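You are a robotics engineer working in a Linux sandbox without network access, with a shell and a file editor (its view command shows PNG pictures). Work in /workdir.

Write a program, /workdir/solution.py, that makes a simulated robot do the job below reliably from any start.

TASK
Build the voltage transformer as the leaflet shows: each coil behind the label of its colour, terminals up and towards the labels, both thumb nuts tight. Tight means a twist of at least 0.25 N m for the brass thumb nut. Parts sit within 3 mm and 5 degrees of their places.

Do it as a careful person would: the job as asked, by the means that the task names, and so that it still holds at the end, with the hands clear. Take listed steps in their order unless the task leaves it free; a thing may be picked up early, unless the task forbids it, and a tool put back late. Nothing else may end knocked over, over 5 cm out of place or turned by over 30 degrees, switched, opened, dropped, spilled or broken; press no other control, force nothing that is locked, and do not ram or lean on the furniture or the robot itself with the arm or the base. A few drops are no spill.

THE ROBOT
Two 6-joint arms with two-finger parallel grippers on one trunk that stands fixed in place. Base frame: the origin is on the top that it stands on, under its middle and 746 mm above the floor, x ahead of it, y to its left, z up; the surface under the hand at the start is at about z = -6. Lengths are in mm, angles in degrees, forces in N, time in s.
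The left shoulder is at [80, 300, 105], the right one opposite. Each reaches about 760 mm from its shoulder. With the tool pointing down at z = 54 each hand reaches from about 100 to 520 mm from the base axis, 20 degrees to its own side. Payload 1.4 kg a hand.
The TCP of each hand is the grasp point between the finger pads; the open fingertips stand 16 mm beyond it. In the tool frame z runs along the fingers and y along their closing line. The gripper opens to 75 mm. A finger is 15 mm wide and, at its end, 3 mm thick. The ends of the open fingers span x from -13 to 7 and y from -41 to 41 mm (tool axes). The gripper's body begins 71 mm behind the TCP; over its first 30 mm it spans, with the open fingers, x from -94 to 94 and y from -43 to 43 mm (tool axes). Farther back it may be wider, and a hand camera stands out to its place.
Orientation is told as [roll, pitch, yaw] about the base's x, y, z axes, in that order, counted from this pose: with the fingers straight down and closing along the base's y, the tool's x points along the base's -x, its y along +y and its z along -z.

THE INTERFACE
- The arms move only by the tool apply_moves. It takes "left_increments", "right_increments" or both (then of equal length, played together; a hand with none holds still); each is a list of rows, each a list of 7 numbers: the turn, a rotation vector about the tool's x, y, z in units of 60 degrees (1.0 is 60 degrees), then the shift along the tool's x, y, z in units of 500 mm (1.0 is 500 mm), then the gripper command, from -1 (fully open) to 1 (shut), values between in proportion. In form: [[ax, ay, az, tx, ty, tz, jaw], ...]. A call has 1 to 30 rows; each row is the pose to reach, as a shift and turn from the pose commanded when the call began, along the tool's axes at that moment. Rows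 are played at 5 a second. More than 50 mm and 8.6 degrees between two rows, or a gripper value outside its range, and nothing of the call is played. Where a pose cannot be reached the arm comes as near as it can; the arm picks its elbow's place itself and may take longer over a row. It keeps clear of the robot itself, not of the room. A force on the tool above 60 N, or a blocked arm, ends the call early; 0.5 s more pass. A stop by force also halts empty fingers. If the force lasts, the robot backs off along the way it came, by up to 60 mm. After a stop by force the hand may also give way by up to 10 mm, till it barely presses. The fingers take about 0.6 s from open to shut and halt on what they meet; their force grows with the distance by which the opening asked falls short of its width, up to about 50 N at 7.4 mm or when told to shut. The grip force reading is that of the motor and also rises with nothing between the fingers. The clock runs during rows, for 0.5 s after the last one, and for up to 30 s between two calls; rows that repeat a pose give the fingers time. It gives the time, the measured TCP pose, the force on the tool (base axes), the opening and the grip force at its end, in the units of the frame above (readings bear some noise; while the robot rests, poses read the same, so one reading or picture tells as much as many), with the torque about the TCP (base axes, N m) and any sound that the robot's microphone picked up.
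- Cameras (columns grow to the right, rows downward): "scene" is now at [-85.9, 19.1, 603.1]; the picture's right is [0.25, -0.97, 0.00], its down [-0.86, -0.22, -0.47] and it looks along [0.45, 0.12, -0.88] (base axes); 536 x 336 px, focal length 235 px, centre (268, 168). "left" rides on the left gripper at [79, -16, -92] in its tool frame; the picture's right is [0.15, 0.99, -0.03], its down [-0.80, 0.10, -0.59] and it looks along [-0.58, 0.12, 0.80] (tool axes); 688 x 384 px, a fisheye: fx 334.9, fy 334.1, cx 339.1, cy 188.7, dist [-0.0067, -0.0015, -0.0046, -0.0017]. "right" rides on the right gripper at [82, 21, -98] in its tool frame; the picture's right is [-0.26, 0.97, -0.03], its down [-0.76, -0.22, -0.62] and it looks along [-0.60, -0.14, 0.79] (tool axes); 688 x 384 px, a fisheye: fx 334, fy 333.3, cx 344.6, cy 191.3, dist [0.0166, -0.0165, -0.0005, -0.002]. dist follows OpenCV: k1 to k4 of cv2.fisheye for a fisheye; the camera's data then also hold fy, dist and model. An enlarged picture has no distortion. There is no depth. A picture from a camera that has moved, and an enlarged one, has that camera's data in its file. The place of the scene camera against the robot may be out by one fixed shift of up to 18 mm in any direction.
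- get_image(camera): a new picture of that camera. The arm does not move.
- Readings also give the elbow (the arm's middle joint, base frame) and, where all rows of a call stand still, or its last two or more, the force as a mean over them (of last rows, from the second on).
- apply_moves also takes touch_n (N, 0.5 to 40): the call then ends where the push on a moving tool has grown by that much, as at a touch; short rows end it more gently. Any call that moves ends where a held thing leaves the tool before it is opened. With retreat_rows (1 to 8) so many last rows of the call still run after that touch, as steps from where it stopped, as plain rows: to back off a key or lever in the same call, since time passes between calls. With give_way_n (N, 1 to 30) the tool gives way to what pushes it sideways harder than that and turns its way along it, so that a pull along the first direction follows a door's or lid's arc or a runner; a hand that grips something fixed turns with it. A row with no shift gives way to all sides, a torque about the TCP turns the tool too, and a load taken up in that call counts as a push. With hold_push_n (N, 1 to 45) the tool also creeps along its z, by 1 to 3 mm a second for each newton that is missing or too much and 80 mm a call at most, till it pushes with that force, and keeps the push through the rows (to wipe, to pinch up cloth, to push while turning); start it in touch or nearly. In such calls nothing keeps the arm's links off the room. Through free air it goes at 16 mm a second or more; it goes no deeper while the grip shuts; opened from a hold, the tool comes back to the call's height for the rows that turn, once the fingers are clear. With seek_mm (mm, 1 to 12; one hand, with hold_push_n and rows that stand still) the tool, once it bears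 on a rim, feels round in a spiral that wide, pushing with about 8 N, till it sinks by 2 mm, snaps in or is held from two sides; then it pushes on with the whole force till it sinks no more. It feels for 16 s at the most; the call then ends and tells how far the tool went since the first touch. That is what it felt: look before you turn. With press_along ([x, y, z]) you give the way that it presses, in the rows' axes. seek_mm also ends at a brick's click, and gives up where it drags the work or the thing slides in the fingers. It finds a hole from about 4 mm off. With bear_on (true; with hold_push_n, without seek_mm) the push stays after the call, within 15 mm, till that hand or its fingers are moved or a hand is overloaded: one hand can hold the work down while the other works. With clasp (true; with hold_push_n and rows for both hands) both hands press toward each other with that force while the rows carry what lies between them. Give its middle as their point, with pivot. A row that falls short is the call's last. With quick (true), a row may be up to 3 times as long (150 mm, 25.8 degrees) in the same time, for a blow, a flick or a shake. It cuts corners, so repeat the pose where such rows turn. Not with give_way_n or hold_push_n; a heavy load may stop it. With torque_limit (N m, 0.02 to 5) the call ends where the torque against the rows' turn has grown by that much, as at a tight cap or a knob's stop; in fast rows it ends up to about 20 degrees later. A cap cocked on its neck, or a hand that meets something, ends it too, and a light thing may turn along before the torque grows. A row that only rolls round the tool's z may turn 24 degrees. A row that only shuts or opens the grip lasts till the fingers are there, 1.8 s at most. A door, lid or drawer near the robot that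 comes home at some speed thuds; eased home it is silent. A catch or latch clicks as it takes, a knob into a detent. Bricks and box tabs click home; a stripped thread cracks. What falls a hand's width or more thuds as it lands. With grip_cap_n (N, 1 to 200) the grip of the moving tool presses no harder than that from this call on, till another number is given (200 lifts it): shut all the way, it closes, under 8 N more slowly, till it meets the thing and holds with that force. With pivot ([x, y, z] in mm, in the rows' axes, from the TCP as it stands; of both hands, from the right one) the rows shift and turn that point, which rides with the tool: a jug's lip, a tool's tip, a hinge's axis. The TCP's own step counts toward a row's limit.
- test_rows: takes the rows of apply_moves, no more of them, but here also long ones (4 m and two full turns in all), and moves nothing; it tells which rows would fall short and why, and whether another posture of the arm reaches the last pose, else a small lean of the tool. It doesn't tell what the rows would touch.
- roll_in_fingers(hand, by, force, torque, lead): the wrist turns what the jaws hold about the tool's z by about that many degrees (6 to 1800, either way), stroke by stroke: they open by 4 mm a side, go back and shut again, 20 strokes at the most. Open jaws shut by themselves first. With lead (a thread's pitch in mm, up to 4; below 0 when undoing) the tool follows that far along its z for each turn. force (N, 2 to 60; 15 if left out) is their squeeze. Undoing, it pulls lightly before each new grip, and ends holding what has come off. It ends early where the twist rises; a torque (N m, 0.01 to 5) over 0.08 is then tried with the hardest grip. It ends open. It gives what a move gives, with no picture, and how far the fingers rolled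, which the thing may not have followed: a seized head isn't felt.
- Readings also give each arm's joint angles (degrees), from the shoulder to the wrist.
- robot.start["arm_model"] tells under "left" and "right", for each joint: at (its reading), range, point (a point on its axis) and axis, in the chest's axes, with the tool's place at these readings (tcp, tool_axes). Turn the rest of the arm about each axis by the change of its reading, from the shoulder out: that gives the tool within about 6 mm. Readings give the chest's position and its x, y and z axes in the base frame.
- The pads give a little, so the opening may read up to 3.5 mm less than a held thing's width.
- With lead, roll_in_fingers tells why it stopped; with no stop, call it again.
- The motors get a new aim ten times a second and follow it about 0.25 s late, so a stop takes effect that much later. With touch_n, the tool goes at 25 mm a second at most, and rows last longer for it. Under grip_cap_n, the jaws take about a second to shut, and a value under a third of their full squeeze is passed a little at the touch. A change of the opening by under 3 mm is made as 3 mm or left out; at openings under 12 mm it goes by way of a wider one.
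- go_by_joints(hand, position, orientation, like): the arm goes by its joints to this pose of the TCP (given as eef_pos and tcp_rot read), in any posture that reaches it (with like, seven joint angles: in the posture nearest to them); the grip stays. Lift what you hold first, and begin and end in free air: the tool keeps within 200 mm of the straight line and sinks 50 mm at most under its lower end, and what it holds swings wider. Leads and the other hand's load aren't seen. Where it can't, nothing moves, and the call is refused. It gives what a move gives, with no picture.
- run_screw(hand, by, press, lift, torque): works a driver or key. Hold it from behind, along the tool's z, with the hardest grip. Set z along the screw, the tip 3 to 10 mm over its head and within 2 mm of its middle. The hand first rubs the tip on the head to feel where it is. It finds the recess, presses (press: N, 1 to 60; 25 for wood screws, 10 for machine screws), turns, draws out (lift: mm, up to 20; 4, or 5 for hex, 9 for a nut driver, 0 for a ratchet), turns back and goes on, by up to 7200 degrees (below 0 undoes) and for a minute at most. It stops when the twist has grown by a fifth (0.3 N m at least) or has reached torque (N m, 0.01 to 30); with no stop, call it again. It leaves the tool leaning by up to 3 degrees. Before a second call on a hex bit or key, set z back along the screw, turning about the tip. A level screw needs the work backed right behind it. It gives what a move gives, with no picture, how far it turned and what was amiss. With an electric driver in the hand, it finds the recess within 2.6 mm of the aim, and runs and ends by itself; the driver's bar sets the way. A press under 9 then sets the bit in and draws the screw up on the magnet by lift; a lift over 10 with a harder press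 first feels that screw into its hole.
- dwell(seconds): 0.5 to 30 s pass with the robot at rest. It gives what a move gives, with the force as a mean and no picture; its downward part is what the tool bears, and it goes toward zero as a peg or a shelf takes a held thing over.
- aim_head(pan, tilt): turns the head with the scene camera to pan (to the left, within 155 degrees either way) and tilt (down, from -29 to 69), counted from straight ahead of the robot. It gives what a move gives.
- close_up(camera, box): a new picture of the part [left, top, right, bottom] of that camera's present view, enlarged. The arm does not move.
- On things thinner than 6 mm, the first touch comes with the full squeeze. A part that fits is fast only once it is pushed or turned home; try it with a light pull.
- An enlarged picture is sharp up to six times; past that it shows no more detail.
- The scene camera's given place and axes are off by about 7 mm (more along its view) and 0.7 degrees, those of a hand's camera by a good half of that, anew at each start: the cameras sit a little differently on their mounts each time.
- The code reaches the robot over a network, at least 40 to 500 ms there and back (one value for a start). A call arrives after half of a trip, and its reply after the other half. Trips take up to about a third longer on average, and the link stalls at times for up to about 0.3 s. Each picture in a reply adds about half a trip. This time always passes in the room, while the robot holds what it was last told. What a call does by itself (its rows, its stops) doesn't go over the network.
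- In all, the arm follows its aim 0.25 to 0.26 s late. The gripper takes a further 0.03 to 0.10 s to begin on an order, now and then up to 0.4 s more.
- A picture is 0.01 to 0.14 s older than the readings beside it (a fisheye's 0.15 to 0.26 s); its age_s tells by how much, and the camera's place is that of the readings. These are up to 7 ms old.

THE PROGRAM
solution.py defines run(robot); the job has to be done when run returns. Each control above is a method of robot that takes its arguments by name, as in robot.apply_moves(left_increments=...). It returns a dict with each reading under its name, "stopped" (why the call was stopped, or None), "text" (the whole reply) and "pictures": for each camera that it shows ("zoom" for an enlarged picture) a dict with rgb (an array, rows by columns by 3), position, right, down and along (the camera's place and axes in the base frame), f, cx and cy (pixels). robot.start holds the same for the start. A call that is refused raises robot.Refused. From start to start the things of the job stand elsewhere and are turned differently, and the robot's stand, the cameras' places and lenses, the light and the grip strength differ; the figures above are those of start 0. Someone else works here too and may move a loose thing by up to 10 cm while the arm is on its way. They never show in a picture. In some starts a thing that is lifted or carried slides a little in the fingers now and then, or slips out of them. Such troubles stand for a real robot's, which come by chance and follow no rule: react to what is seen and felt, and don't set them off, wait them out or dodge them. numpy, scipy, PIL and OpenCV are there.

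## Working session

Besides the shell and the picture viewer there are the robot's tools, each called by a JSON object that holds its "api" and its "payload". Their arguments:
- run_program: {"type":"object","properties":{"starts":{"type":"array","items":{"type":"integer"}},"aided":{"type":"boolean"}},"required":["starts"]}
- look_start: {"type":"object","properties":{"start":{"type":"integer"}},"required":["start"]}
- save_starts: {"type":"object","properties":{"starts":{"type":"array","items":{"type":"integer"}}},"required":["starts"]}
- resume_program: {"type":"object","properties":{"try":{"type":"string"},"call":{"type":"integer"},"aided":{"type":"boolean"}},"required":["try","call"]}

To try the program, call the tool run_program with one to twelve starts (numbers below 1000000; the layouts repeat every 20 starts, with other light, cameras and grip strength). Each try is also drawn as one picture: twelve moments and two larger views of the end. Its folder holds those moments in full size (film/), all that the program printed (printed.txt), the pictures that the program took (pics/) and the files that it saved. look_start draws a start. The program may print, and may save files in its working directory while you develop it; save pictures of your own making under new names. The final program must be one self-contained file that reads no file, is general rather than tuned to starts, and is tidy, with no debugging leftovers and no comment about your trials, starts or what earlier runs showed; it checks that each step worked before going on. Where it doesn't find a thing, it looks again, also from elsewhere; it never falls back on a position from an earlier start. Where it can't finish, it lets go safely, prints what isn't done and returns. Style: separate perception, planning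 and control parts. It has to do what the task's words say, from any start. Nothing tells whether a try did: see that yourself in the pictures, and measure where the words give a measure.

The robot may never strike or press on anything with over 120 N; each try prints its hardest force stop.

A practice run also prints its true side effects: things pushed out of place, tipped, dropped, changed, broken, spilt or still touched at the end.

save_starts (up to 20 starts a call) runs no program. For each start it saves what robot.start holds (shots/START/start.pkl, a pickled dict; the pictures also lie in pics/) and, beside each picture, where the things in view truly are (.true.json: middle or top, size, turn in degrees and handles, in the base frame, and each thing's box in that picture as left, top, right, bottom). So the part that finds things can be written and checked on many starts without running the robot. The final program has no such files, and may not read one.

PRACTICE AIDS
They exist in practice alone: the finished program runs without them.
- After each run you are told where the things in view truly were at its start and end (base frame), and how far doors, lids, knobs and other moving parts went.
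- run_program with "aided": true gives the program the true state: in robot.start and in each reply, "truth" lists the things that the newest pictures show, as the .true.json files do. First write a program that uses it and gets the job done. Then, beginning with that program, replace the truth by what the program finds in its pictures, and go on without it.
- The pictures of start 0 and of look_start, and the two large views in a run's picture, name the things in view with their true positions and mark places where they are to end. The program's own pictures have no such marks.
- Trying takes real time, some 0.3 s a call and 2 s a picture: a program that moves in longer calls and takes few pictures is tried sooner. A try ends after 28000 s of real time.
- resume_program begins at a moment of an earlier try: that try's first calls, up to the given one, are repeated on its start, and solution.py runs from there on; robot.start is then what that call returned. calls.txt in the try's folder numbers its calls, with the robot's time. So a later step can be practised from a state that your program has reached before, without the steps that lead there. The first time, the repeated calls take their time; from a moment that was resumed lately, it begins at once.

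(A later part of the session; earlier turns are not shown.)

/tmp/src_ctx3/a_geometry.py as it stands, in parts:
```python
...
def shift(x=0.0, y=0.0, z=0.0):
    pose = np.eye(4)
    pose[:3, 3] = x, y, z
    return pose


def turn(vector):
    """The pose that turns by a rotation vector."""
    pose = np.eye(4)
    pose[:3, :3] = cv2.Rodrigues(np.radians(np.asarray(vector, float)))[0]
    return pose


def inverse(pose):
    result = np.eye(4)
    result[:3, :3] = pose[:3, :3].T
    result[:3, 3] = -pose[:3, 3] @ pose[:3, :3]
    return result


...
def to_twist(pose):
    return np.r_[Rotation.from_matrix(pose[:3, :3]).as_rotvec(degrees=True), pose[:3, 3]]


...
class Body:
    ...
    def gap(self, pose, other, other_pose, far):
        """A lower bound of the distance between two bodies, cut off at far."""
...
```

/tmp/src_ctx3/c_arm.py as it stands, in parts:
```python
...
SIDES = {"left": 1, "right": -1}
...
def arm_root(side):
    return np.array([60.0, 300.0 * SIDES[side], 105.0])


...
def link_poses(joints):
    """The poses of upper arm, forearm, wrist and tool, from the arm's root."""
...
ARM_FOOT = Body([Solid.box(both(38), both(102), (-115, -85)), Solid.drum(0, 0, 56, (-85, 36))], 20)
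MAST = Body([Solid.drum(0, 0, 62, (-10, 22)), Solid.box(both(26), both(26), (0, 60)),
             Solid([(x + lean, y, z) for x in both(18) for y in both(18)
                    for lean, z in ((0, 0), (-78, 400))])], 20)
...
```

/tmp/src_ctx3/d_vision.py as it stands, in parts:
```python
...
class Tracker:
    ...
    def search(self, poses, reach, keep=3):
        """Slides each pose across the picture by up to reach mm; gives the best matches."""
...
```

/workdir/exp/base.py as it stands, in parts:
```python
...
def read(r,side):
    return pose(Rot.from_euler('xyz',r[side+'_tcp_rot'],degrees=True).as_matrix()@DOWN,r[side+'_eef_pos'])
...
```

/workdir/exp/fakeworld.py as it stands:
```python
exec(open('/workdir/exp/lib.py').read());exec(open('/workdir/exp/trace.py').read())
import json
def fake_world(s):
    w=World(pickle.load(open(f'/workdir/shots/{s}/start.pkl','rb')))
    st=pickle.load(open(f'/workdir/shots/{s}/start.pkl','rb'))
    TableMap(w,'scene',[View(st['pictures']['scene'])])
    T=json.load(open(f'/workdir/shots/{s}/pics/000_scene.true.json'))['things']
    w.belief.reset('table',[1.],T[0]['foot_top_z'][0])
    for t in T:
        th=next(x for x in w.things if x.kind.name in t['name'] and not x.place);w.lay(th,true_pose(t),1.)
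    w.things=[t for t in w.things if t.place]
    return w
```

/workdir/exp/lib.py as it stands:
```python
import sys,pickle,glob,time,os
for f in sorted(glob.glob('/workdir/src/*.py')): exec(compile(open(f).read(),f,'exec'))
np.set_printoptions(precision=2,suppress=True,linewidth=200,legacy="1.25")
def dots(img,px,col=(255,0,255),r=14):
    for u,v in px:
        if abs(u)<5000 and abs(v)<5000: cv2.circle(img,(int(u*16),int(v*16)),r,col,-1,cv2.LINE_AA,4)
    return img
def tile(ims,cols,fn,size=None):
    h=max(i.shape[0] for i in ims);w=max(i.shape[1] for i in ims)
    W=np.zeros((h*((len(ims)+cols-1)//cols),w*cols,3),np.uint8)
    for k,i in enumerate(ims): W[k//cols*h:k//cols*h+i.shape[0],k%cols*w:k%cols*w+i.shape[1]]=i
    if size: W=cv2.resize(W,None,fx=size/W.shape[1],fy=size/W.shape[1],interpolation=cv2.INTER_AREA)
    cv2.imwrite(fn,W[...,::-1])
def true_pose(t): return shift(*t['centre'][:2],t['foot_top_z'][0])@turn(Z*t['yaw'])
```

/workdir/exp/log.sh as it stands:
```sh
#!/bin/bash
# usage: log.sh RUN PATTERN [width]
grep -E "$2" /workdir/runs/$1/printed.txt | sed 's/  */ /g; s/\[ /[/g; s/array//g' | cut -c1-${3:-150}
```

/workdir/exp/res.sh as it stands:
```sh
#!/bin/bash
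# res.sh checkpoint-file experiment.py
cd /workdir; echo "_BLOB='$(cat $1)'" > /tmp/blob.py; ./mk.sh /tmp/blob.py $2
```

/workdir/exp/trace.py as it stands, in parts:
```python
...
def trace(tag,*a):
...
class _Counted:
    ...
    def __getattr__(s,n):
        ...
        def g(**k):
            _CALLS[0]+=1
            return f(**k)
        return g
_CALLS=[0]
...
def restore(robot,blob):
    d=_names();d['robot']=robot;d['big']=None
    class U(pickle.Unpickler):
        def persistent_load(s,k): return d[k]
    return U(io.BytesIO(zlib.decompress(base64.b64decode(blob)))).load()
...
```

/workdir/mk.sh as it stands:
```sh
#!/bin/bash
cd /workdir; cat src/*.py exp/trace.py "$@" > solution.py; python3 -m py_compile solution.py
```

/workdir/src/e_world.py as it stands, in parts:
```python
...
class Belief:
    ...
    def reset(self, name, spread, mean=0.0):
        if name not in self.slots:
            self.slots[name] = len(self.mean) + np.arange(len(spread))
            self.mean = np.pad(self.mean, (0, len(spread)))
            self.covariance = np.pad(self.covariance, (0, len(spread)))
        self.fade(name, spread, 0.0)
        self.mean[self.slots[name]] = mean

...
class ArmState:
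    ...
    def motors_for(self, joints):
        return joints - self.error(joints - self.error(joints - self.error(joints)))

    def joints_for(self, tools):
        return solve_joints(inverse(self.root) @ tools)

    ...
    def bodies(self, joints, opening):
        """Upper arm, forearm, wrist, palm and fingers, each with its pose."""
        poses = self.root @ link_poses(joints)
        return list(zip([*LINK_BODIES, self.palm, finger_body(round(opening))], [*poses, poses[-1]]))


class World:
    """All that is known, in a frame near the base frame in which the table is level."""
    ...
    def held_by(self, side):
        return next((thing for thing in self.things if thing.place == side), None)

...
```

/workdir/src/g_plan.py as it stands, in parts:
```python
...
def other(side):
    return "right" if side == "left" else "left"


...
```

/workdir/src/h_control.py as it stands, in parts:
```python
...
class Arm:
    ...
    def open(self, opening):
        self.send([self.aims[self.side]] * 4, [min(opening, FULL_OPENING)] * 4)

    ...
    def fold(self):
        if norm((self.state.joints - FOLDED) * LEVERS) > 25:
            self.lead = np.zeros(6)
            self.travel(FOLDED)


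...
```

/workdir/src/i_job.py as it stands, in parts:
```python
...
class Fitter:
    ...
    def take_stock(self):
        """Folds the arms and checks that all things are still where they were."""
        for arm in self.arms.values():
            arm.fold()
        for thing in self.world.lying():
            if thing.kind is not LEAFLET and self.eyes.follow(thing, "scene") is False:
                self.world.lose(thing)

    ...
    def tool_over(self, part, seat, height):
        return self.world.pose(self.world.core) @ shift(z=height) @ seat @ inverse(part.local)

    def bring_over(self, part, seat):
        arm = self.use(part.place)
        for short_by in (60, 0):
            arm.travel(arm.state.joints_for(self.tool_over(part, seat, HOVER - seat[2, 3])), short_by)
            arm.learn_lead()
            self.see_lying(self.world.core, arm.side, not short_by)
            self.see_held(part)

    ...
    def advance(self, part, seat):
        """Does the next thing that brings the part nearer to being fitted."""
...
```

```bash
cd /workdir && exp/log.sh 020_start1 "." 170 | grep -v "^ miss" | sed -n '/^53s route/,/^98s width/p' | cut -c1-130; echo; exp/log.sh 020_start1 "." 190 | grep -v "^ miss" | sed -n '/^481s route/,/^617s/p' | head -36
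```

```text
53s route collar 2.0 76 [('left', ([376., -46.]), 42, 0.5, 0), ('left', ([177., -127.]), 42, 1.5, 12)]
 [34] follow collar left sup 0.58 n 166 col 0.76 d [-1.77 2.24 -0.27 -5.7 -9.44 18.11]
 [35] follow collar left sup 0.63 n 145 col 0.81 d [0.53 -0.33 -0.47 -2.36 0.62 0.98]
65s width 0.0 9.5
Setback: the fingers missed the collar
 [36] follow core scene sup 0.85 n 748 col 0.90 d [-0.02 0.03 -0.01 0.2 0.1 0.89]
 [37] follow red coil scene sup 0.88 n 250 col 0.71 d [-0.03 0.08 0.01 -0.03 0.14 0.04]
 [38] follow blue coil scene sup 0.76 n 246 col 0.77 d [0.05 -0.02 -0.03 0.41 0.22 0.18]
 [39] follow collar scene sup 0.17 n 166 col 0.04 d [0.09 -0.12 -0.16 0.28 3.01 -1.36]
 [40] follow collar scene sup 1.00 n 166 col 0.66 d [-0.02 -0.22 -0.04 0.12 0.1 -0.44]
 [41] follow thumb nut scene sup 0.82 n 109 col 0.89 d [0.02 -0.15 -0.01 0.33 0. 0.08]
 [42] follow thumb nut scene sup 0.80 n 108 col 0.90 d [0.14 0.19 0. 0.18 -0.05 -0.13]
 [43] follow clamp bar scene sup 1.00 n 141 col 0.99 d [0.02 0.02 -0.03 -0.05 0.05 -0.11]
 [44] follow yoke scene sup 1.00 n 157 col 0.84 d [0.05 -0.08 -0. -0.05 -0.22 -1.27]
 [45] identify collar scene sup 1.00 n 166 col 0.70 d [0. 0. 0. 0. 0. 0.]
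78s lies collar True [0.34 -0.11 -0. 0.01 0.03 0.2 ] [-0. -0.01 1. ]
 [46] follow red coil left sup 0.99 n 250 col 0.60 d [-1.23 0.59 -0.12 -1.99 -4.14 -9.51]
 [47] identify collar left sup 0.99 n 192 col 0.86 d [0. 0. 0. 0. 0. 0.]
84s lies collar True [-0.05 0.19 0. -0.02 -0. -0.29] [0. 0. 1.]
86s route collar 2.5 92 [('left', ([426., -46.]), 42, 1.0, 0), ('left', ([177., -129.]), 42, 1.5, 12)]
 [48] follow collar left sup 1.00 n 121 col 0.76 d [0.18 -0.01 -0.03 0.66 0.96 -2.24]
 [49] follow collar left sup 0.98 n 166 col 0.86 d [0. -0.07 0.17 1.77 -0.63 -2.18]
 [50] follow collar left sup 0.97 n 153 col 0.94 d [0.21 -0.08 -0.06 0.36 0.08 -1.26]
98s width 53.1 25.9

481s route yoke 1.9 1 [('right', ([173., -163.]), 11, 1.9, 0)]
 [245] follow core right sup 0.70 n 274 col 0.29 d [-0.25 -0.1 0.01 0.38 0.12 0.63]
 [246] inspect yoke right sup 0.99 n 113 col 0.92 d [0.85 1.24 -0.52 1.16 -1.04 -3.62]
 [247] follow core right sup 0.72 n 289 col 0.41 d [0.19 0.26 0.34 0.01 0.59 -0.15]
 [248] inspect yoke right sup 1.00 n 112 col 0.92 d [-0.07 0.07 -0.09 -0. -0.07 -0.06]
491s lower [0.11 -0.71 -0.38 3.66 -1.64 67.09] mouth 19.1 lag [-1.21 -3.87 -6.7 ] lead [1.12 -0.79 6. -6. -1.4 0.94] [1.0, -1.1, -2.5]
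 [249] follow core right sup 0.68 n 233 col 0.53 d [-0.11 -0.1 0.16 -0.2 -0.95 0.28]
 [250] inspect yoke right sup 0.99 n 112 col 0.92 d [0.01 0.01 -0.01 -0.01 0.02 0.02]
493s lower [0.23 -0.29 0.15 1.01 1.42 61.47] mouth 13.5 lag [0.8 -0.72 -7.86] lead [1.07 -0.99 6. -6. -1.58 0.89] [1.6, 1.8, -1.7]
 [251] follow core right sup 0.65 n 240 col 0.51 d [-0.04 -0.03 0.02 -0.36 -0.55 0.31]
 [252] inspect yoke right sup 0.99 n 112 col 0.92 d [0.03 0.01 -0.01 -0.01 0.01 0.01]
495s lower [0.23 -0.2 0.43 0.61 1.06 60.32] mouth 12.3 lag [0.19 0.11 -8.36] lead [1.18 -1.24 6. -6. -1.76 0.66] [-1.6, 2.0, -3.5]
 [253] follow core right sup 0.65 n 238 col 0.55 d [0.05 -0.07 0.02 -0.07 -0.09 -0.11]
 [254] inspect yoke right sup 1.00 n 112 col 0.92 d [-0. 0. -0. -0. -0.01 -0.01]
498s lower [-0.17 -0.71 0.21 -1.05 1.16 60.05] mouth 12.1 lag [1.13 1.6 -8.25] lead [1.38 -0.96 6. -6. -1.99 0.42] [-1.7, 2.0, -5.9]
 [255] follow core right sup 0.67 n 244 col 0.52 d [0.01 0.1 -0.04 -0.53 -0.07 0.68]
 [256] inspect yoke right sup 1.00 n 112 col 0.92 d [0.03 -0.01 -0. 0.02 0.01 0.01]
500s lower [-0.25 -0.26 0.16 -1.25 0.16 59.01] mouth 11.0 lag [0.78 1.31 -7.59] lead [1.36 -0.88 6. -6. -1.95 0.25] [-1.3, -1.5, -7.9]
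 [257] follow core right sup 0.67 n 244 col 0.51 d [0. 0.04 -0.04 -0.1 0.05 0.75]
 [258] inspect yoke right sup 0.99 n 112 col 0.92 d [-0.03 0.01 -0.01 -0.02 -0.01 0. ]
503s lower [-0.27 -0.34 0.21 -1.14 0.19 58.74] mouth 10.7 lag [0.34 1.46 -7.68] lead [1.49 -0.78 6. -6. -2. 0.03] [-1.7, -2.8, -8.5]
 [259] follow core right sup 0.65 n 244 col 0.51 d [-0.09 0.1 -0.06 -0.45 -0.07 0.57]
 [260] inspect yoke right sup 1.00 n 112 col 0.92 d [-0.02 -0.01 -0. 0.01 -0.01 -0.01]
505s lower [-0.36 -0.37 0.23 -0.83 -0.08 58.56] mouth 10.6 lag [0.37 1.09 -7.49] lead [1.5 -0.67 6. -6. -1.97 -0.16] [0.9, -0.2, -2.4]
 [261] follow core right sup 0.65 n 255 col 0.52 d [0.1 -0.02 0.02 0.39 0.17 -0.47]
 [262] inspect yoke right sup 1.00 n 112 col 0.92 d [-0.01 0.01 -0.01 -0.02 -0. 0.01]
507s lower [-0.25 -0.04 0.22 0.12 0.25 58.24] mouth 10.2 lag [0.42 -0.39 -6.77] lead [1.33 -0.84 6. -6. -1.9 -0.16] [-1.4, -2.8, -10.2]
 [263] follow core right sup 0.65 n 255 col 0.52 d [0.05 -0.01 0.03 0.21 0. -0.35]
 [264] inspect yoke right sup 1.00 n 112 col 0.92 d [0. -0. -0.01 -0.02 0. -0. ]
510s lower [-0.26 -0.03 0.21 0.03 0.27 58.35] mouth 10.4 lag [0.32 -0.07 -7.17] lead [1.17 -0.99 6. -6. -1.78 -0.16] [-0.9, -3.9, -10.4]
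 [265] follow core right sup 0.68 n 242 col 0.51 d [0.02 -0.01 0.01 0.08 0.13 0.67]
 [266] inspect yoke right sup 0.99 n 112 col 0.92 d [-0. 0.01 -0.01 -0.03 0. -0.01]
512s lower [-0.27 -0.1 -0.15 -0.78 -0.51 58.32] mouth 10.3 lag [-0.84 1.42 -7.44] lead [1.39 -1.07 6. -6. -1.7 -0.15] [0.2, 2.8, -5.0]
 [267] follow core right sup 0.66 n 243 col 0.51 d [0.01 0.03 -0.02 -0.12 0.03 0.46]
 [268] inspect yoke right sup 0.99 n 112 col 0.92 d [-0.01 0.01 -0.01 -0. 0.01 -0.01]
515s lower [-0.27 -0.08 -0.16 -0.75 -0.52 58.19] mouth 10.2 lag [-0.33 0.96 -7.21] lead [1.46 -1.15 6. -6. -1.6 -0.15] [-0.3, 2.0, -5.0]
```

```bash
cd /workdir && ls runs/020_start1 | grep -v "^v" | head -40 | tr '\n' ' '; sed -n 400,403p runs/020_start1/calls.txt | cut -c1-400; python3 - <<'E'
import pickle
st=pickle.load(open('/workdir/shots/1/start.pkl','rb'))
am=st['arm_model']['right']
print(am.keys())
for j in am['joints']: print(j)
E
```

```text
calls.txt cp_042_fit.bin cp_061_fit.bin cp_1086_fit.bin cp_1197_fit.bin cp_1243_fit.bin cp_130_fit.bin cp_1584_fit.bin cp_181_fit.bin cp_1884_fit.bin cp_2028_fit.bin cp_2048_fit.bin cp_247_fit.bin cp_291_fit.bin cp_334_fit.bin cp_462_fit.bin cp_574_fit.bin cp_686_fit.bin cp_737_fit.bin cp_864_fit.bin cp_975_fit.bin film film.png pics printed.txt solution.py 400 437.8 s apply_moves
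401 437.9 s close_up
402 439.3 s apply_moves
403 439.4 s close_up
dict_keys(['at', 'range', 'point', 'axis', 'slides', 'tcp', 'tool_axes'])Traceback (most recent call last):
  File "<stdin>", line 5, in <module>
KeyError: 'joints'
```

```bash
cd /workdir && python3 - <<'E'
import pickle
st=pickle.load(open('/workdir/shots/1/start.pkl','rb'))
am=st['arm_model']['right']
print(am['range'],am['at'])
E
cat > exp/t6.py <<'E'

def _run(robot):
    f=Fitter(robot)
    f.eyes.search("scene")
    for side in ('right',):
        arm=f.arms[side]
        arm.fold()
        def test(j):
            back=inverse(link_poses(arm.aims[side])[-1])
            rows=[[*to_twist(back@link_poses(a)[-1])/np.repeat([60,500],3),-1] for a in np.linspace(arm.aims[side],j,9)[1:]]
            r=robot.test_rows(**{side+'_increments':np.array(rows).tolist()})
            return r['text'].replace('\n',' ')[:260]
        for sh in (-70,-50,-30,-10,10):
            for el in (50,60,70,80,84):
                for tilt in (10,35):
                    j=np.array([45,sh,el,-tilt-sh-el,0,0.])
                    if j[3]<-3: print(j,(link_poses(j)[-1][:3,3]).round(),test(j))
E
./mk.sh exp/t6.py
```

```text
[[-148.0, 173.0], [-88.0, 118.0], [0.0, 0.0], [2.0, 175.0], [-88.0, 88.0], [2.0, 178.0], [-118.0, 118.0]] [0.24, 24.77, 0.0, 72.95, 81.98, 89.56, 0.81]
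```

{"api": "run_program", "payload": {"starts": [1], "aided": true}}

```text
start 1: the program ran to its end; ended at 13 s after 66 calls; force stops 0; side effects: none; picture: runs/021_start1/film.png
truly, at the start (base frame, mm): transformer core middle [180.0, -166.0, 67.0], turned 85.0 degrees; pressboard collar middle [283.0, 148.0, -4.0], turned -67.0 degrees; red coil middle [430.0, 58.0, 23.0], turned -110.0 degrees; pressboard collar middle [382.0, -49.0, -4.0], turned 175.0 degrees; blue coil middle [424.0, -181.0, 23.0], turned 110.0 degrees; iron yoke middle [91.0, -67.0, 5.0], turned 97.0 degrees; clamp bar middle [540.0, -415.0, -4.0], turned -34.0 degrees; brass thumb nut middle [413.0, 225.0, -2.0], turned -115.0 degrees; brass thumb nut middle [290.0, -372.0, -2.0], turned 41.0 degrees; transformer leaflet middle [590.0, -112.0, 124.0], turned -88.0 degrees
truly, at the end (base frame, mm): transformer core middle [180.0, -166.0, 67.0], turned 85.0 degrees; pressboard collar middle [283.0, 148.0, -4.0], turned -67.0 degrees; red coil middle [430.0, 58.0, 23.0], turned -110.0 degrees; pressboard collar middle [382.0, -49.0, -4.0], turned 175.0 degrees; blue coil middle [424.0, -181.0, 23.0], turned 110.0 degrees; iron yoke middle [91.0, -67.0, 5.0], turned 97.0 degrees; clamp bar middle [540.0, -415.0, -4.0], turned -34.0 degrees; brass thumb nut middle [413.0, 225.0, -2.0], turned -115.0 degrees; brass thumb nut middle [290.0, -372.0, -2.0], turned 41.0 degrees
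                                                                                                                                                                                                                                                                                                                                                                                                                                                                                                                                                                                                                                                                                                                                                                                                                                                                                                                                                                                                                                                                                                                                                                                                                                                                                                                                                                                                                                                                                                                                                                                                                                                                                                                                                                                                                                                                                                                                                                                                                                                                                                                                                                                                                                                                                                                                                                                                                                                                                                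                                                                                                  .
```

```bash
cd /workdir && grep "^\[" runs/021_start1/printed.txt | sed 's/  */ /g' | cut -c1-230; cat > /tmp/d4.py <<'E'
exec(open('/workdir/exp/fakeworld.py').read())
class R: start=None
f,kind,seat=restore(R(),open('/workdir/runs/020_start1/cp_462_fit.bin').read())
w=f.world;p=w.held_by('right')
for yaw in (0,180):
  for h in (60,48,0):
    j=w.arms['right'].joints_for(f.tool_over(p,seat@turn(yaw*Z),h));print(j,w.arms['right'].motors_for(j))
E
python3 /tmp/d4.py
```

```text
[ 45. -70. 50. -15. 0. 0.] [59. 59. 8.] right hand would fall short: row 7, 8 (row 7: the arm would meet the robot's body; short by 10.0 mm and 2.0 degrees; no clear posture reaches the last pose from here; it does with the tool t
[ 45. -70. 60. -25. 0. 0.] [ 74. 74. -30.] right hand would fall short: row 6, 7, 8 (row 6: the arm would meet the robot's body; short by 5.0 mm and 1.0 degrees; no clear posture reaches the last pose from here; it does with the t
[ 45. -70. 70. -10. 0. 0.] [ 11. 11. -94.] right hand would fall short: row 6, 7, 8 (row 6: the arm would meet the robot's body; short by 55.0 mm and 8.0 degrees; no clear posture reaches the last pose from here)
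[ 45. -70. 70. -35. 0. 0.] [ 84. 84. -72.] right hand would fall short: row 6, 7, 8 (row 6: the arm would meet the robot's body; short by 38.0 mm and 5.0 degrees; no clear posture reaches the last pose from here)
[ 45. -70. 80. -20. 0. 0.] [ 16. 16. -137.] right hand would fall short: row 5, 6, 7, 8 (row 5: the arm would meet the robot's body; short by 28.0 mm and 4.0 degrees; no clear posture reaches the last pose from here)
[ 45. -70. 80. -45. 0. 0.] [ 89. 89. -115.] right hand would fall short: row 5, 6, 7, 8 (row 5: the arm would meet the robot's body; short by 9.0 mm and 1.0 degrees; no clear posture reaches the last pose from here)
[ 45. -70. 84. -24. 0. 0.] [ 16. 16. -155.] right hand would fall short: row 5, 6, 7, 8 (row 5: the arm would meet the robot's body; short by 39.0 mm and 5.0 degrees; no clear posture reaches the last pose from here)
[ 45. -70. 84. -49. 0. 0.] [ 89. 89. -133.] right hand would fall short: row 5, 6, 7, 8 (row 5: the arm would meet the robot's body; short by 17.0 mm and 2.0 degrees; no clear posture reaches the last pose from here)
[ 45. -50. 50. -10. 0. 0.] [ 43. 43. -15.] right hand would fall short: row 7, 8 (row 7: the arm would meet the robot's body; short by 18.0 mm and 4.0 degrees; no clear posture reaches the last pose from here; it does with the too
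[ 45. -50. 50. -35. 0. 0.] [116. 116. 8.] right hand would fall short: row 8 (row 8: the arm would meet the robot's body; short by 26.0 mm and 4.0 degrees; no clear posture reaches the last pose from here; it does with the tool tu
[ 45. -50. 60. -20. 0. 0.] [ 48. 48. -58.] right hand would fall short: row 6, 7, 8 (row 6: the arm would meet the robot's body; short by 9.0 mm and 2.0 degrees; no clear posture reaches the last pose from here)
[ 45. -50. 60. -45. 0. 0.] [121. 121. -36.] right hand would fall short: row 7, 8 (row 7: the arm would meet the robot's body; short by 22.0 mm and 3.0 degrees; no clear posture reaches the last pose from here; it does with the to
[ 45. -50. 70. -30. 0. 0.] [ 47. 47. -102.] right hand would fall short: row 6, 7, 8 (row 6: the arm would meet the robot's body; short by 44.0 mm and 7.0 degrees; no clear posture reaches the last pose from here)
[ 45. -50. 70. -55. 0. 0.] [120. 120. -80.] right hand would fall short: row 6, 7, 8 (row 6: the arm would meet the robot's body; short by 4.0 mm and 1.0 degrees; no clear posture reaches the last pose from here; it does with the 
[ 45. -50. 80. -40. 0. 0.] [ 41. 41. -145.] right hand would fall short: row 5, 6, 7, 8 (row 5: the arm would meet the robot's body; short by 15.0 mm and 2.0 degrees; no clear posture reaches the last pose from here)
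[ 45. -50. 80. -65. 0. 0.] [ 114. 114. -123.] right hand would fall short: row 6, 7, 8 (row 6: the arm would meet the robot's body; short by 27.0 mm and 3.0 degrees; no clear posture reaches the last pose from here; it does with t
[ 45. -50. 84. -44. 0. 0.] [ 37. 37. -162.] right hand would fall short: row 5, 6, 7, 8 (row 5: the arm would meet the robot's body; short by 26.0 mm and 3.0 degrees; no clear posture reaches the last pose from here)
[ 45. -50. 84. -69. 0. 0.] [ 110. 110. -140.] right hand would fall short: row 6, 7, 8 (row 6: the arm would meet the robot's body; short by 36.0 mm and 4.0 degrees; no clear posture reaches the last pose from here; it does with t
[ 45. -30. 50. -30. 0. 0.] [ 97. 97. -43.] right hand would fall short: row 8 (row 8: the arm would meet the robot's body; short by 41.0 mm and 8.0 degrees; no clear posture reaches the last pose from here; it does with the tool t
[ 45. -30. 50. -55. 0. 0.] [170. 170. -21.] every row is in reach
[ 45. -30. 60. -40. 0. 0.] [ 91. 91. -86.] right hand would fall short: row 7, 8 (row 7: the arm would meet the robot's body; short by 33.0 mm and 5.0 degrees; no clear posture reaches the last pose from here; it does with the too
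[ 45. -30. 60. -65. 0. 0.] [164. 164. -64.] every row is in reach
[ 45. -30. 70. -50. 0. 0.] [ 80. 80. -127.] right hand would fall short: row 6, 7, 8 (row 6: the arm would meet the robot's body; short by 15.0 mm and 2.0 degrees; no clear posture reaches the last pose from here; it does with the
[ 45. -30. 70. -75. 0. 0.] [ 153. 153. -105.] right hand would fall short: row 8 (row 8: the arm would meet the robot's body; short by 29.0 mm and 3.0 degrees; no clear posture reaches the last pose from here; it does with the too
[ 45. -30. 80. -60. 0. 0.] [ 64. 64. -165.] right hand would fall short: row 6, 7, 8 (row 6: the arm would meet the robot's body; short by 49.0 mm and 6.0 degrees; no clear posture reaches the last pose from here)
[ 45. -30. 80. -85. 0. 0.] [ 137. 137. -143.] right hand would fall short: row 8 (row 8: the arm would meet the robot's body; short by 61.0 mm and 6.0 degrees; another posture of the arm reaches the last pose)
[ 45. -30. 84. -64. 0. 0.] [ 56. 56. -179.] right hand would fall short: row 6, 7, 8 (row 6: the arm would meet the robot's body; short by 60.0 mm and 7.0 degrees; no clear posture reaches the last pose from here)
[ 45. -30. 84. -89. 0. 0.] [ 129. 129. -156.] right hand would fall short: row 7, 8 (row 7: the arm would meet the robot's body; short by 12.0 mm and 1.0 degrees; another posture of the arm reaches the last pose)
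[ 45. -10. 50. -50. 0. 0.] [141. 141. -96.] every row is in reach
[ 45. -10. 50. -75. 0. 0.] [214. 214. -74.] every row is in reach
[ 45. -10. 60. -60. 0. 0.] [ 124. 124. -133.] right hand would fall short: row 8 (row 8: the arm would meet the robot's body; short by 12.0 mm and 2.0 degrees; no clear posture reaches the last pose from here; it does with the too
[ 45. -10. 60. -85. 0. 0.] [ 198. 198. -111.] every row is in reach
[ 45. -10. 70. -70. 0. 0.] [ 104. 104. -166.] right hand would fall short: row 8 (row 8: the arm would meet the robot's body; short by 68.0 mm and 8.0 degrees; no clear posture reaches the last pose from here; it does with the too
[ 45. -10. 70. -95. 0. 0.] [ 177. 177. -144.] every row is in reach
[ 45. -10. 80. -80. 0. 0.] [ 80. 80. -194.] right hand would fall short: row 7, 8 (row 7: the arm would meet the robot's body; short by 52.0 mm and 6.0 degrees; another posture of the arm reaches the last pose)
[ 45. -10. 80. -105. 0. 0.] [ 153. 153. -172.] every row is in reach
[ 45. -10. 84. -84. 0. 0.] [ 69. 69. -203.] right hand would fall short: row 7, 8 (row 7: the arm would meet the robot's body; short by 66.0 mm and 7.0 degrees; another posture of the arm reaches the last pose)
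[ 45. -10. 84. -109. 0. 0.] [ 142. 142. -181.] every row is in reach
[ 45. 10. 50. -70. 0. 0.] [ 169. 169. -166.] every row is in reach
[ 45. 10. 50. -95. 0. 0.] [ 242. 242. -144.] every row is in reach
[ 45. 10. 60. -80. 0. 0.] [ 145. 145. -194.] every row is in reach
[ 45. 10. 60. -105. 0. 0.] [ 218. 218. -172.] every row is in reach
[ 45. 10. 70. -90. 0. 0.] [ 117. 117. -215.] every row is in reach
[ 45. 10. 70. -115. 0. 0.] [ 190. 190. -193.] every row is in reach
[ 45. 10. 80. -100. 0. 0.] [ 88. 88. -229.] every row is in reach
[ 45. 10. 80. -125. 0. 0.] [ 161. 161. -207.] every row is in reach
[ 45. 10. 84. -104. 0. 0.] [ 76. 76. -233.] every row is in reach
[ 45. 10. 84. -129. 0. 0.] [ 149. 149. -211.] every row is in reach
[ 49.92 -19.77  16.79  -6.11   7.38  34.49] [ 49.94 -20.22  15.82  -6.96   6.45  36.07]
[ 49.96 -20.5   20.08  -8.67   7.37  34.45] [ 49.98 -20.95  19.1   -9.52   6.44  36.03]
[ 50.12 -22.32  32.25 -19.04   7.35  34.3 ] [ 50.14 -22.77  31.26 -19.89   6.42  35.88]
[  49.02  -15.22   13.8    11.94   -6.38 -144.42] [  49.04  -15.68   12.86   11.36   -7.76 -142.84]
[  49.06  -15.88   17.08    9.33   -6.37 -144.45] [  49.08  -16.33   16.13    8.75   -7.75 -142.87]
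[  49.22  -17.36   29.11   -1.21   -6.34 -144.61] [  49.24  -17.81   28.16   -1.79   -7.72 -143.03]
```

```bash
cd /workdir && cat > exp/t6.py <<'E'

def _run(robot):
    import re
    f=Fitter(robot)
    f.eyes.search("scene")
    for arm in f.arms.values(): arm.fold()
    rng=np.random.default_rng(1);out=[]
    for side in SIDES:
        arm=f.arms[side]
        for k in range(260):
            if k<170: j=rng.uniform((-60,-70,10,-60,-50,-110),(100,20,84,-3,50,110))
            else:
                j=rng.uniform((50,-30,-30,-120,-50,-110),(120,60,60,-3,50,110)); j[0]*=-SIDES[side]
            back=inverse(link_poses(arm.aims[side])[-1])
            path=np.linspace(arm.aims[side],j,31)[1:]
            rows=[[*to_twist(back@link_poses(a)[-1])/np.repeat([60,500],3),-1] for a in path]
            t=robot.test_rows(**{side+'_increments':np.array(rows).tolist()})['text']
            out.append((side,path,t))
    pickle.dump((out,{s:a.motors for s,a in f.world.arms.items()}),open('self.pkl','wb'))
E
./mk.sh exp/t6.py
```

```text
(no output)
```

{"api": "run_program", "payload": {"starts": [1], "aided": true}}

```text
start 1: the program ran to its end; ended at 54 s after 539 calls; force stops 0; side effects: none; picture: runs/022_start1/film.png
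truly, at the start (base frame, mm): transformer core middle [180.0, -166.0, 67.0], turned 85.0 degrees; pressboard collar middle [283.0, 148.0, -4.0], turned -67.0 degrees; red coil middle [430.0, 58.0, 23.0], turned -110.0 degrees; pressboard collar middle [382.0, -49.0, -4.0], turned 175.0 degrees; blue coil middle [424.0, -181.0, 23.0], turned 110.0 degrees; iron yoke middle [91.0, -67.0, 5.0], turned 97.0 degrees; clamp bar middle [540.0, -415.0, -4.0], turned -34.0 degrees; brass thumb nut middle [413.0, 225.0, -2.0], turned -115.0 degrees; brass thumb nut middle [290.0, -372.0, -2.0], turned 41.0 degrees; transformer leaflet middle [590.0, -112.0, 124.0], turned -88.0 degrees
truly, at the end (base frame, mm): transformer core middle [180.0, -166.0, 67.0], turned 85.0 degrees; pressboard collar middle [283.0, 148.0, -4.0], turned -67.0 degrees; red coil middle [430.0, 58.0, 23.0], turned -110.0 degrees; pressboard collar middle [382.0, -49.0, -4.0], turned 175.0 degrees; blue coil middle [424.0, -181.0, 23.0], turned 110.0 degrees; iron yoke middle [91.0, -67.0, 5.0], turned 97.0 degrees; clamp bar middle [540.0, -415.0, -4.0], turned -34.0 degrees; brass thumb nut middle [413.0, 225.0, -2.0], turned -115.0 degrees; brass thumb nut middle [290.0, -372.0, -2.0], turned 41.0 degrees
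                                                                                                                                                                                                                                                                                                                                                                                                                                                                                                                                                                                                                                                                                                                                                                                                                                                                                                                                                                                                                                                                                                                                                                                                                                                                                                                                                                                                                                                                                                                                                                                                                                                                                                                                                                                                                                                                                                                                                                                                                                                                                                                                                                                                                                                                                                                                                                                                                                                                                                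                                                                                                  .
```

```bash
cd /workdir && cat > exp/selfgap.py <<'E'
exec(open('/workdir/exp/fakeworld.py').read())
import re,collections
out,mot=pickle.load(open('/workdir/runs/022_start1/self.pkl','rb'))
w=World(pickle.load(open('/workdir/shots/1/start.pkl','rb')))
for s in SIDES: w.belief.reset((s,'root'),[1]*6)
names=['up','fore','wrist','palm','fing']
def gaps(side,j):
    B=w.arms[side].bodies(j,75);g={}
    for i,(b,p) in enumerate(B):
        if i>=3: g[names[i]+'-up']=b.gap(p,*B[0],80); g[names[i]+'-fore']=b.gap(p,*B[1],80)
        if i>=1:
            g[names[i]+'-mast']=b.gap(p,MAST,np.eye(4),80)
            g[names[i]+'-foot']=min(b.gap(p,ARM_FOOT,shift(*arm_root(s)),80) for s in SIDES)
            g[names[i]+'-twin']=min(b.gap(p,b2,p2,80) for b2,p2 in w.arms[other(side)].bodies(mot[other(side)],75))
    return g
print(collections.Counter(re.sub(r'[\d.]+','',(re.search(r'\(row \d+: ([^;]*)',t) or [t,t])[1]) for _,_,t in out))
res=collections.defaultdict(list)
for side,path,t in out:
    m=re.search(r'\(row (\d+): ([^;]*)',t)
    if m:
        g=gaps(side,path[int(m[1])-1]);k=min(g,key=g.get)
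        res[k].append((round(g[k]),side[0],path[int(m[1])-1].round()))
for k,v in res.items():
    v.sort(key=lambda a:-a[0]);print(k,len(v),np.percentile([a[0] for a in v],[0,10,50,90,100]),v[:2])
E
python3 exp/selfgap.py
```

```text
Counter({'every row is in reach': 327, "the arm would meet the robot's body": 182, 'the arm would meet the other arm': 8, 'joint  at its end ( is at the shoulder)': 3})
palm-fore 15 [ 5.   6.8 15.  21.4 29. ] [(29, 'r', array([100.,  -9., -21., -86.,   9., -34.])), (23, 'r', array([ 79.,  11.,  29., -20.,   1.,  91.]))]
fing-foot 66 [-19.  -12.5  -1.   11.   24. ] [(24, 'l', array([ 64., -11.,  44., -18.,   6.,  61.])), (16, 'l', array([-76.,  11.,  39.,  -8., -25., -77.]))]
palm-foot 40 [-22.  -15.1  -5.    2.   15. ] [(15, 'r', array([ 33., -47.,  73., -46.,   4.,  99.])), (7, 'l', array([ 59.,  -9.,  64., -52.,  -5., -38.]))]
palm-up 23 [-18.  -16.6 -12.   -2.    3. ] [(3, 'l', array([-21.,   7.,  49., -35.,  11., -20.])), (-1, 'l', array([-76.,   0.,  39., -17.,  -4., -12.]))]
fing-up 1 [-2. -2. -2. -2. -2.] [(-2, 'l', array([ -5.,  -1.,  52.,  -9., -30.,  48.]))]
palm-mast 15 [-16.  -15.  -10.    4.6  13. ] [(13, 'l', array([-99.,  -5., -11., -59.,  -1.,  92.])), (9, 'l', array([-77.,  25.,  12., -30.,  13.,  49.]))]
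wrist-mast 8 [-25.  -20.1 -13.   -2.   -2. ] [(-2, 'l', array([-86.,  44.,  15., -46.,  20., -85.])), (-2, 'r', array([  90.,   57.,   57., -100.,   -3.,   -7.]))]
fing-mast 16 [-17.  -14.   -2.5   8.   14. ] [(14, 'l', array([-82.,  12.,  22.,  -8., -19.,  16.])), (10, 'l', array([-89.,  19.,  18.,  -7.,  11., -19.]))]
fing-twin 5 [-36.  -31.2 -14.  -10.2  -9. ] [(-9, 'l', array([ -98.,   25.,   15.,  -96.,   22., -102.])), (-12, 'l', array([ -82.,   30.,   -0., -110.,  -26.,  -42.]))]
fore-mast 2 [-12.  -11.5  -9.5  -7.5  -7. ] [(-7, 'r', array([102.,  50., -22., -32.,  40., -64.])), (-12, 'l', array([-102.,   31.,   10.,  -44.,   44.,   75.]))]
wrist-foot 2 [-14.  -12.9  -8.5  -4.1  -3. ] [(-3, 'r', array([ -8., -50.,  81., -56., -44.,  62.])), (-14, 'r', array([-47., -65.,  76., -36.,  38., -55.]))]
```

```bash
cd /workdir && cat >> exp/selfgap.py <<'E'
for j in ([50,-20.4,16.3,-7.3,6.4,36],[50,-21,19,-9.5,6.4,36],[50,-22,25,-15.5,6.4,36]):
    g=gaps('right',np.array(j,float));print({k:round(v) for k,v in g.items() if v<50})
for side,path,t in out:
    m=re.search(r'\(row (\d+): ([^;]*)',t)
    if m and 'body' in m[2]:
        j=path[int(m[1])-1];g=gaps(side,j)
        if min(v for k,v in g.items() if 'fore' not in k[4:])>7: print(side[0],j.round(),{k:round(v) for k,v in g.items() if v<40})
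E
python3 exp/selfgap.py | tail -n +13
```

```text
{'palm-up': 34, 'palm-fore': 30}
{'palm-up': 33, 'palm-fore': 29}
{'palm-up': 31, 'palm-fore': 27}
l [-29.  -3.  47. -16. -25.  53.] {'palm-up': 28, 'palm-fore': 19, 'palm-foot': 34, 'fing-up': 19, 'fing-foot': 28}
l [ 67.   7.  55. -44.  25. -59.] {'palm-fore': 9, 'palm-foot': 18, 'fing-foot': 11}
l [ 64. -11.  44. -18.   6.  61.] {'palm-up': 35, 'palm-fore': 24, 'palm-foot': 30, 'fing-up': 32, 'fing-foot': 24}
l [ 59.  -9.  64. -52.  -5. -38.] {'palm-fore': 16, 'palm-foot': 7, 'fing-foot': 13}
l [-99.  -5. -11. -59.  -1.  92.] {'wrist-mast': 34, 'palm-fore': 18, 'palm-mast': 13, 'fing-mast': 28}
l [-77.  25.  12. -30.  13.  49.] {'palm-fore': 16, 'palm-mast': 9, 'fing-mast': 39}
l [-82.  12.  22.  -8. -19.  16.] {'palm-fore': 22, 'palm-mast': 21, 'fing-mast': 14}
l [-89.  19.  18.  -7.  11. -19.] {'wrist-mast': 33, 'palm-up': 38, 'palm-fore': 27, 'palm-mast': 10, 'fing-mast': 10}
l [-79.  40. -22. -41. -32. -54.] {'palm-fore': 8, 'palm-foot': 26, 'palm-twin': 16, 'fing-foot': 14, 'fing-twin': 12}
l [-70.  36.   5. -71. -33.  73.] {'palm-fore': 14, 'fing-foot': 13}
l [-76.  11.  39.  -8. -25. -77.] {'palm-up': 31, 'palm-fore': 19, 'palm-mast': 30, 'palm-foot': 39, 'fing-up': 27, 'fing-mast': 26, 'fing-foot': 16}
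r [ 64. -11.  53. -21. -14.  95.] {'palm-up': 30, 'palm-fore': 20, 'palm-foot': 19, 'fing-up': 32, 'fing-foot': 12}
r [ 30.   4.  41. -15.  26. -20.] {'palm-up': 33, 'palm-fore': 18, 'palm-foot': 37, 'fing-up': 38, 'fing-foot': 26}
r [ 85. -28.  61. -31.  28. -77.] {'palm-up': 25, 'palm-fore': 11, 'palm-foot': 23, 'fing-foot': 19}
r [ 73.  -3.  51. -24.  36. -34.] {'palm-up': 31, 'palm-fore': 11, 'palm-mast': 36, 'palm-foot': 30, 'fing-up': 31, 'fing-mast': 31, 'fing-foot': 20}
r [  1. -35.  55. -20.  32. -79.] {'palm-up': 24, 'palm-fore': 16, 'palm-foot': 13, 'fing-up': 22, 'fing-foot': 9}
r [ 33. -47.  73. -46.   4.  99.] {'wrist-foot': 18, 'palm-up': 37, 'palm-fore': 17, 'palm-foot': 15, 'fing-foot': 16}
r [-47. -29.  49. -18. -28. -90.] {'palm-up': 33, 'palm-fore': 16, 'palm-foot': 23, 'fing-up': 28, 'fing-foot': 16}
r [ 79.  11.  29. -20.   1.  91.] {'palm-fore': 23, 'palm-mast': 33, 'fing-mast': 34}
r [-27.  -9.  48. -17. -22. -76.] {'palm-up': 26, 'palm-fore': 19, 'palm-foot': 19, 'fing-up': 24, 'fing-foot': 11}
r [-22.  -4.  52. -19.  25. -37.] {'palm-up': 18, 'palm-fore': 18, 'palm-foot': 13, 'fing-up': 20, 'fing-foot': 8}
r [ 57. -29.  50. -22.  -8. -72.] {'palm-up': 30, 'palm-fore': 21, 'palm-foot': 21, 'fing-up': 30, 'fing-foot': 15}
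r [ 79. -21.  60. -45.  32. -38.] {'palm-fore': 8, 'palm-mast': 36, 'palm-foot': 27, 'fing-mast': 30, 'fing-foot': 16}
r [ 87. -23.  51. -26.   3.  71.] {'palm-up': 39, 'palm-fore': 20, 'palm-foot': 35, 'fing-up': 36, 'fing-foot': 11}
r [100.  -9. -21. -86.   9. -34.] {'palm-fore': 29}
r [ 39.  11.  39. -12.  14. -20.] {'palm-up': 25, 'palm-fore': 23, 'fing-up': 36, 'fing-foot': 13}
r [ 76.   2.  40. -27. -16.  96.] {'palm-fore': 17}
```

```bash
cd /workdir && python3 - <<'E'
s=open('exp/trace.py').read()
s=s.replace('''            return f(**k)
''','''            r=f(**k)
            if n=='apply_moves':
                odd=[l for l in r['text'].split('\\n') if not l.startswith(('time_s','left_','right_','chest','head','pictures','truth','truly'))]
                if odd: print('NOTE',_CALLS[0],' | '.join(odd)[:400])
            return r
''')
open('exp/trace.py','w').write(s)
E
cat > exp/t7.py <<'E'

def _run(robot):
    f,kind,seat=restore(robot,_BLOB)
    p=next(t for t in f.world.things if t.kind is kind)
    a=f.arms['right'];old=a.send
    def send(*x,**k):
        r=old(*x,**k);print('aim',a.aims['right'],'diff',a.aims['right']-a.state.motors);return r
    a.send=send
    f.take_stock()
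    f.advance(p,seat)
    f.bring_over(p,seat)
    print(a.reading.keys())
E
exp/res.sh runs/020_start1/cp_334_fit.bin exp/t7.py
```

```text
(no output)
```

{"api": "resume_program", "payload": {"try": "020_start1", "call": 334, "aided": true}}

```text
start 1: the program ran to its end; ended at 408 s after 27 calls; force stops 0; side effects: wv yoke is still touched; picture: runs/023_start1/film.png
truly, at the start (base frame, mm): transformer core middle [180.0, -166.0, 67.0], turned 85.0 degrees; pressboard collar middle [283.0, 148.0, -4.0], turned -67.0 degrees; red coil middle [430.0, 58.0, 23.0], turned -110.0 degrees; pressboard collar middle [382.0, -49.0, -4.0], turned 175.0 degrees; blue coil middle [424.0, -181.0, 23.0], turned 110.0 degrees; iron yoke middle [91.0, -67.0, 5.0], turned 97.0 degrees; clamp bar middle [540.0, -415.0, -4.0], turned -34.0 degrees; brass thumb nut middle [413.0, 225.0, -2.0], turned -115.0 degrees; brass thumb nut middle [290.0, -372.0, -2.0], turned 41.0 degrees; transformer leaflet middle [590.0, -112.0, 124.0], turned -88.0 degrees
truly, at the end (base frame, mm): transformer core middle [180.0, -166.0, 67.0], turned 85.0 degrees; pressboard collar middle [177.0, -200.0, 35.0], turned -5.0 degrees; red coil middle [177.0, -201.0, 71.0], turned 85.0 degrees; pressboard collar middle [183.0, -131.0, 35.0], turned 84.0 degrees; blue coil middle [183.0, -131.0, 71.0], turned 85.0 degrees; iron yoke middle [185.0, -168.0, 168.0], turned 85.0 degrees; clamp bar middle [540.0, -415.0, -4.0], turned -34.0 degrees; brass thumb nut middle [413.0, 225.0, -2.0], turned -115.0 degrees; brass thumb nut middle [290.0, -372.0, -2.0], turned 41.0 degrees; transformer leaflet middle [590.0, -112.0, 124.0], turned -88.0 degrees
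                                                                                                                                                                                                                                                                                                                                                                                                                                                                                                                                                                                                                                                                                                                                                                                                                                                                                                                                                                                                                                                                                                                                                                                                                                                                                                                                                                                                                                                                                                                                                                                                                                                                                                                                                                                                                                                                                                                                                                                                                                                                                                                                                                                                                                                                                                                                                                                                                                                                                                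                                                                                                  .
```

```bash
cd /workdir && exp/log.sh 023_start1 "NOTE|aim|dict_keys|Error" 450
```

```text
NOTE 1 left joints allow a turn about the tool's z of: [130.0, -130.0]
NOTE 7 right joints allow a turn about the tool's z of: [140.0, -110.0]
aim [75.43 -12.54 33.16 -40.38 3.98 14.58] diff [0.06 0.56 -0.04 -0.67 -0.52 0.53]
NOTE 9 right joints allow a turn about the tool's z of: [140.0, -110.0]
aim [83.39 -9.49 36.6 -41.07 3.06 15.09] diff [-0.1 0.53 -0.14 -0.29 -0.51 0.73]
NOTE 11 right joints allow a turn about the tool's z of: [140.0, 0.0]
aim [83.64 -5.69 42.49 -50.79 2.85 14.64] diff [0.15 0.3 -0.14 -0.27 -0.67 0.27]
NOTE 13 right hand out of reach, approached as far as the arm can: row 1 (row 1: the arm would meet the robot's body; short by 4.0 mm and 0.0 degrees) | right joints allow a turn about the tool's z of: [140.0, 0.0]
aim [83.78 -4.26 43.44 -53.24 2.4 14.84] diff [0.27 1.58 0.79 -2.66 -1.09 0.48]
NOTE 14 right hand out of reach, approached as far as the arm can: row 1 (row 1: the arm would meet the robot's body; short by 7.0 mm and 1.0 degrees) | right joints allow a turn about the tool's z of: [140.0, 0.0]
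aim [83.91 -3.3 44.07 -54.95 1.98 15.04] diff [0.43 2.56 1.38 -4.24 -1.52 0.76]
NOTE 15 right hand out of reach, approached as far as the arm can: row 1 (row 1: the arm would meet the robot's body; short by 6.0 mm and 1.0 degrees) | right joints allow a turn about the tool's z of: [140.0, 0.0]
aim [84.04 -2.33 44.67 -56.57 1.55 15.3 ] diff [0.56 3.53 1.98 -5.86 -1.95 1.02]
NOTE 16 right hand out of reach, approached as far as the arm can: row 1 (row 1: the arm would meet the robot's body; short by 6.0 mm and 1.0 degrees) | right joints allow a turn about the tool's z of: [140.0, 0.0]
aim [84.18 -1.36 45.27 -58.19 1.12 15.56] diff [0.7 4.5 2.58 -7.48 -2.38 1.27]
NOTE 17 right hand out of reach, approached as far as the arm can: row 1 (row 1: the arm would meet the robot's body; short by 6.0 mm and 1.0 degrees) | right joints allow a turn about the tool's z of: [140.0, 0.0]
aim [84.31 -0.39 45.87 -59.02 0.69 15.81] diff [0.84 5.47 3.18 -8.31 -2.81 1.53]
NOTE 18 right joints allow a turn about the tool's z of: [140.0, 0.0]
aim [84.31 -0.39 45.87 -59.02 0.69 15.81] diff [0.63 5.34 3.24 -8.24 -2.37 1.24]
NOTE 19 right joints allow a turn about the tool's z of: [140.0, -10.0]
aim [84.41 -1.63 43.93 -54.21 0.45 16.04] diff [0.77 4.54 3.27 -7.47 -2.51 1.33]
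NOTE 20 right joints allow a turn about the tool's z of: [140.0, -110.0]
aim [84.23 -4.94 39.53 -46.59 1.03 15.89] diff [0.89 3.5 4.22 -7.82 -2.07 1.06]
NOTE 22 right joints allow a turn about the tool's z of: [160.0, -90.0]
aim [54.33 -16.82 18.36 -24.41 0.98 30.96] diff [3.1 -1.25 7.4 -7.9 -2.68 -0.28]
NOTE 25 right joints allow a turn about the tool's z of: [160.0, -80.0]
aim [51.81 -19.82 22.28 -13.45 4.61 36.72] diff [3.3 -1.49 7.56 -7.26 -2.05 -1.01]
dict_keys(['stopped', 'text', 'time_s', 'left_eef_pos', 'left_tcp_rot', 'left_wrist_force', 'left_mean force', 'left_moment', 'left_grip_width', 'left_finger_force', 'left_joint angles', 'left_elbow', 'right_eef_pos', 'right_tcp_rot', 'right_wrist_force', 'right_mean force', 'right_moment', 'right_grip_width', 'right_finger_force', 'right_joint angles', 'right_elbow', "right joints allow a turn about the tool's z of", 'chest position', 'chest axe
```

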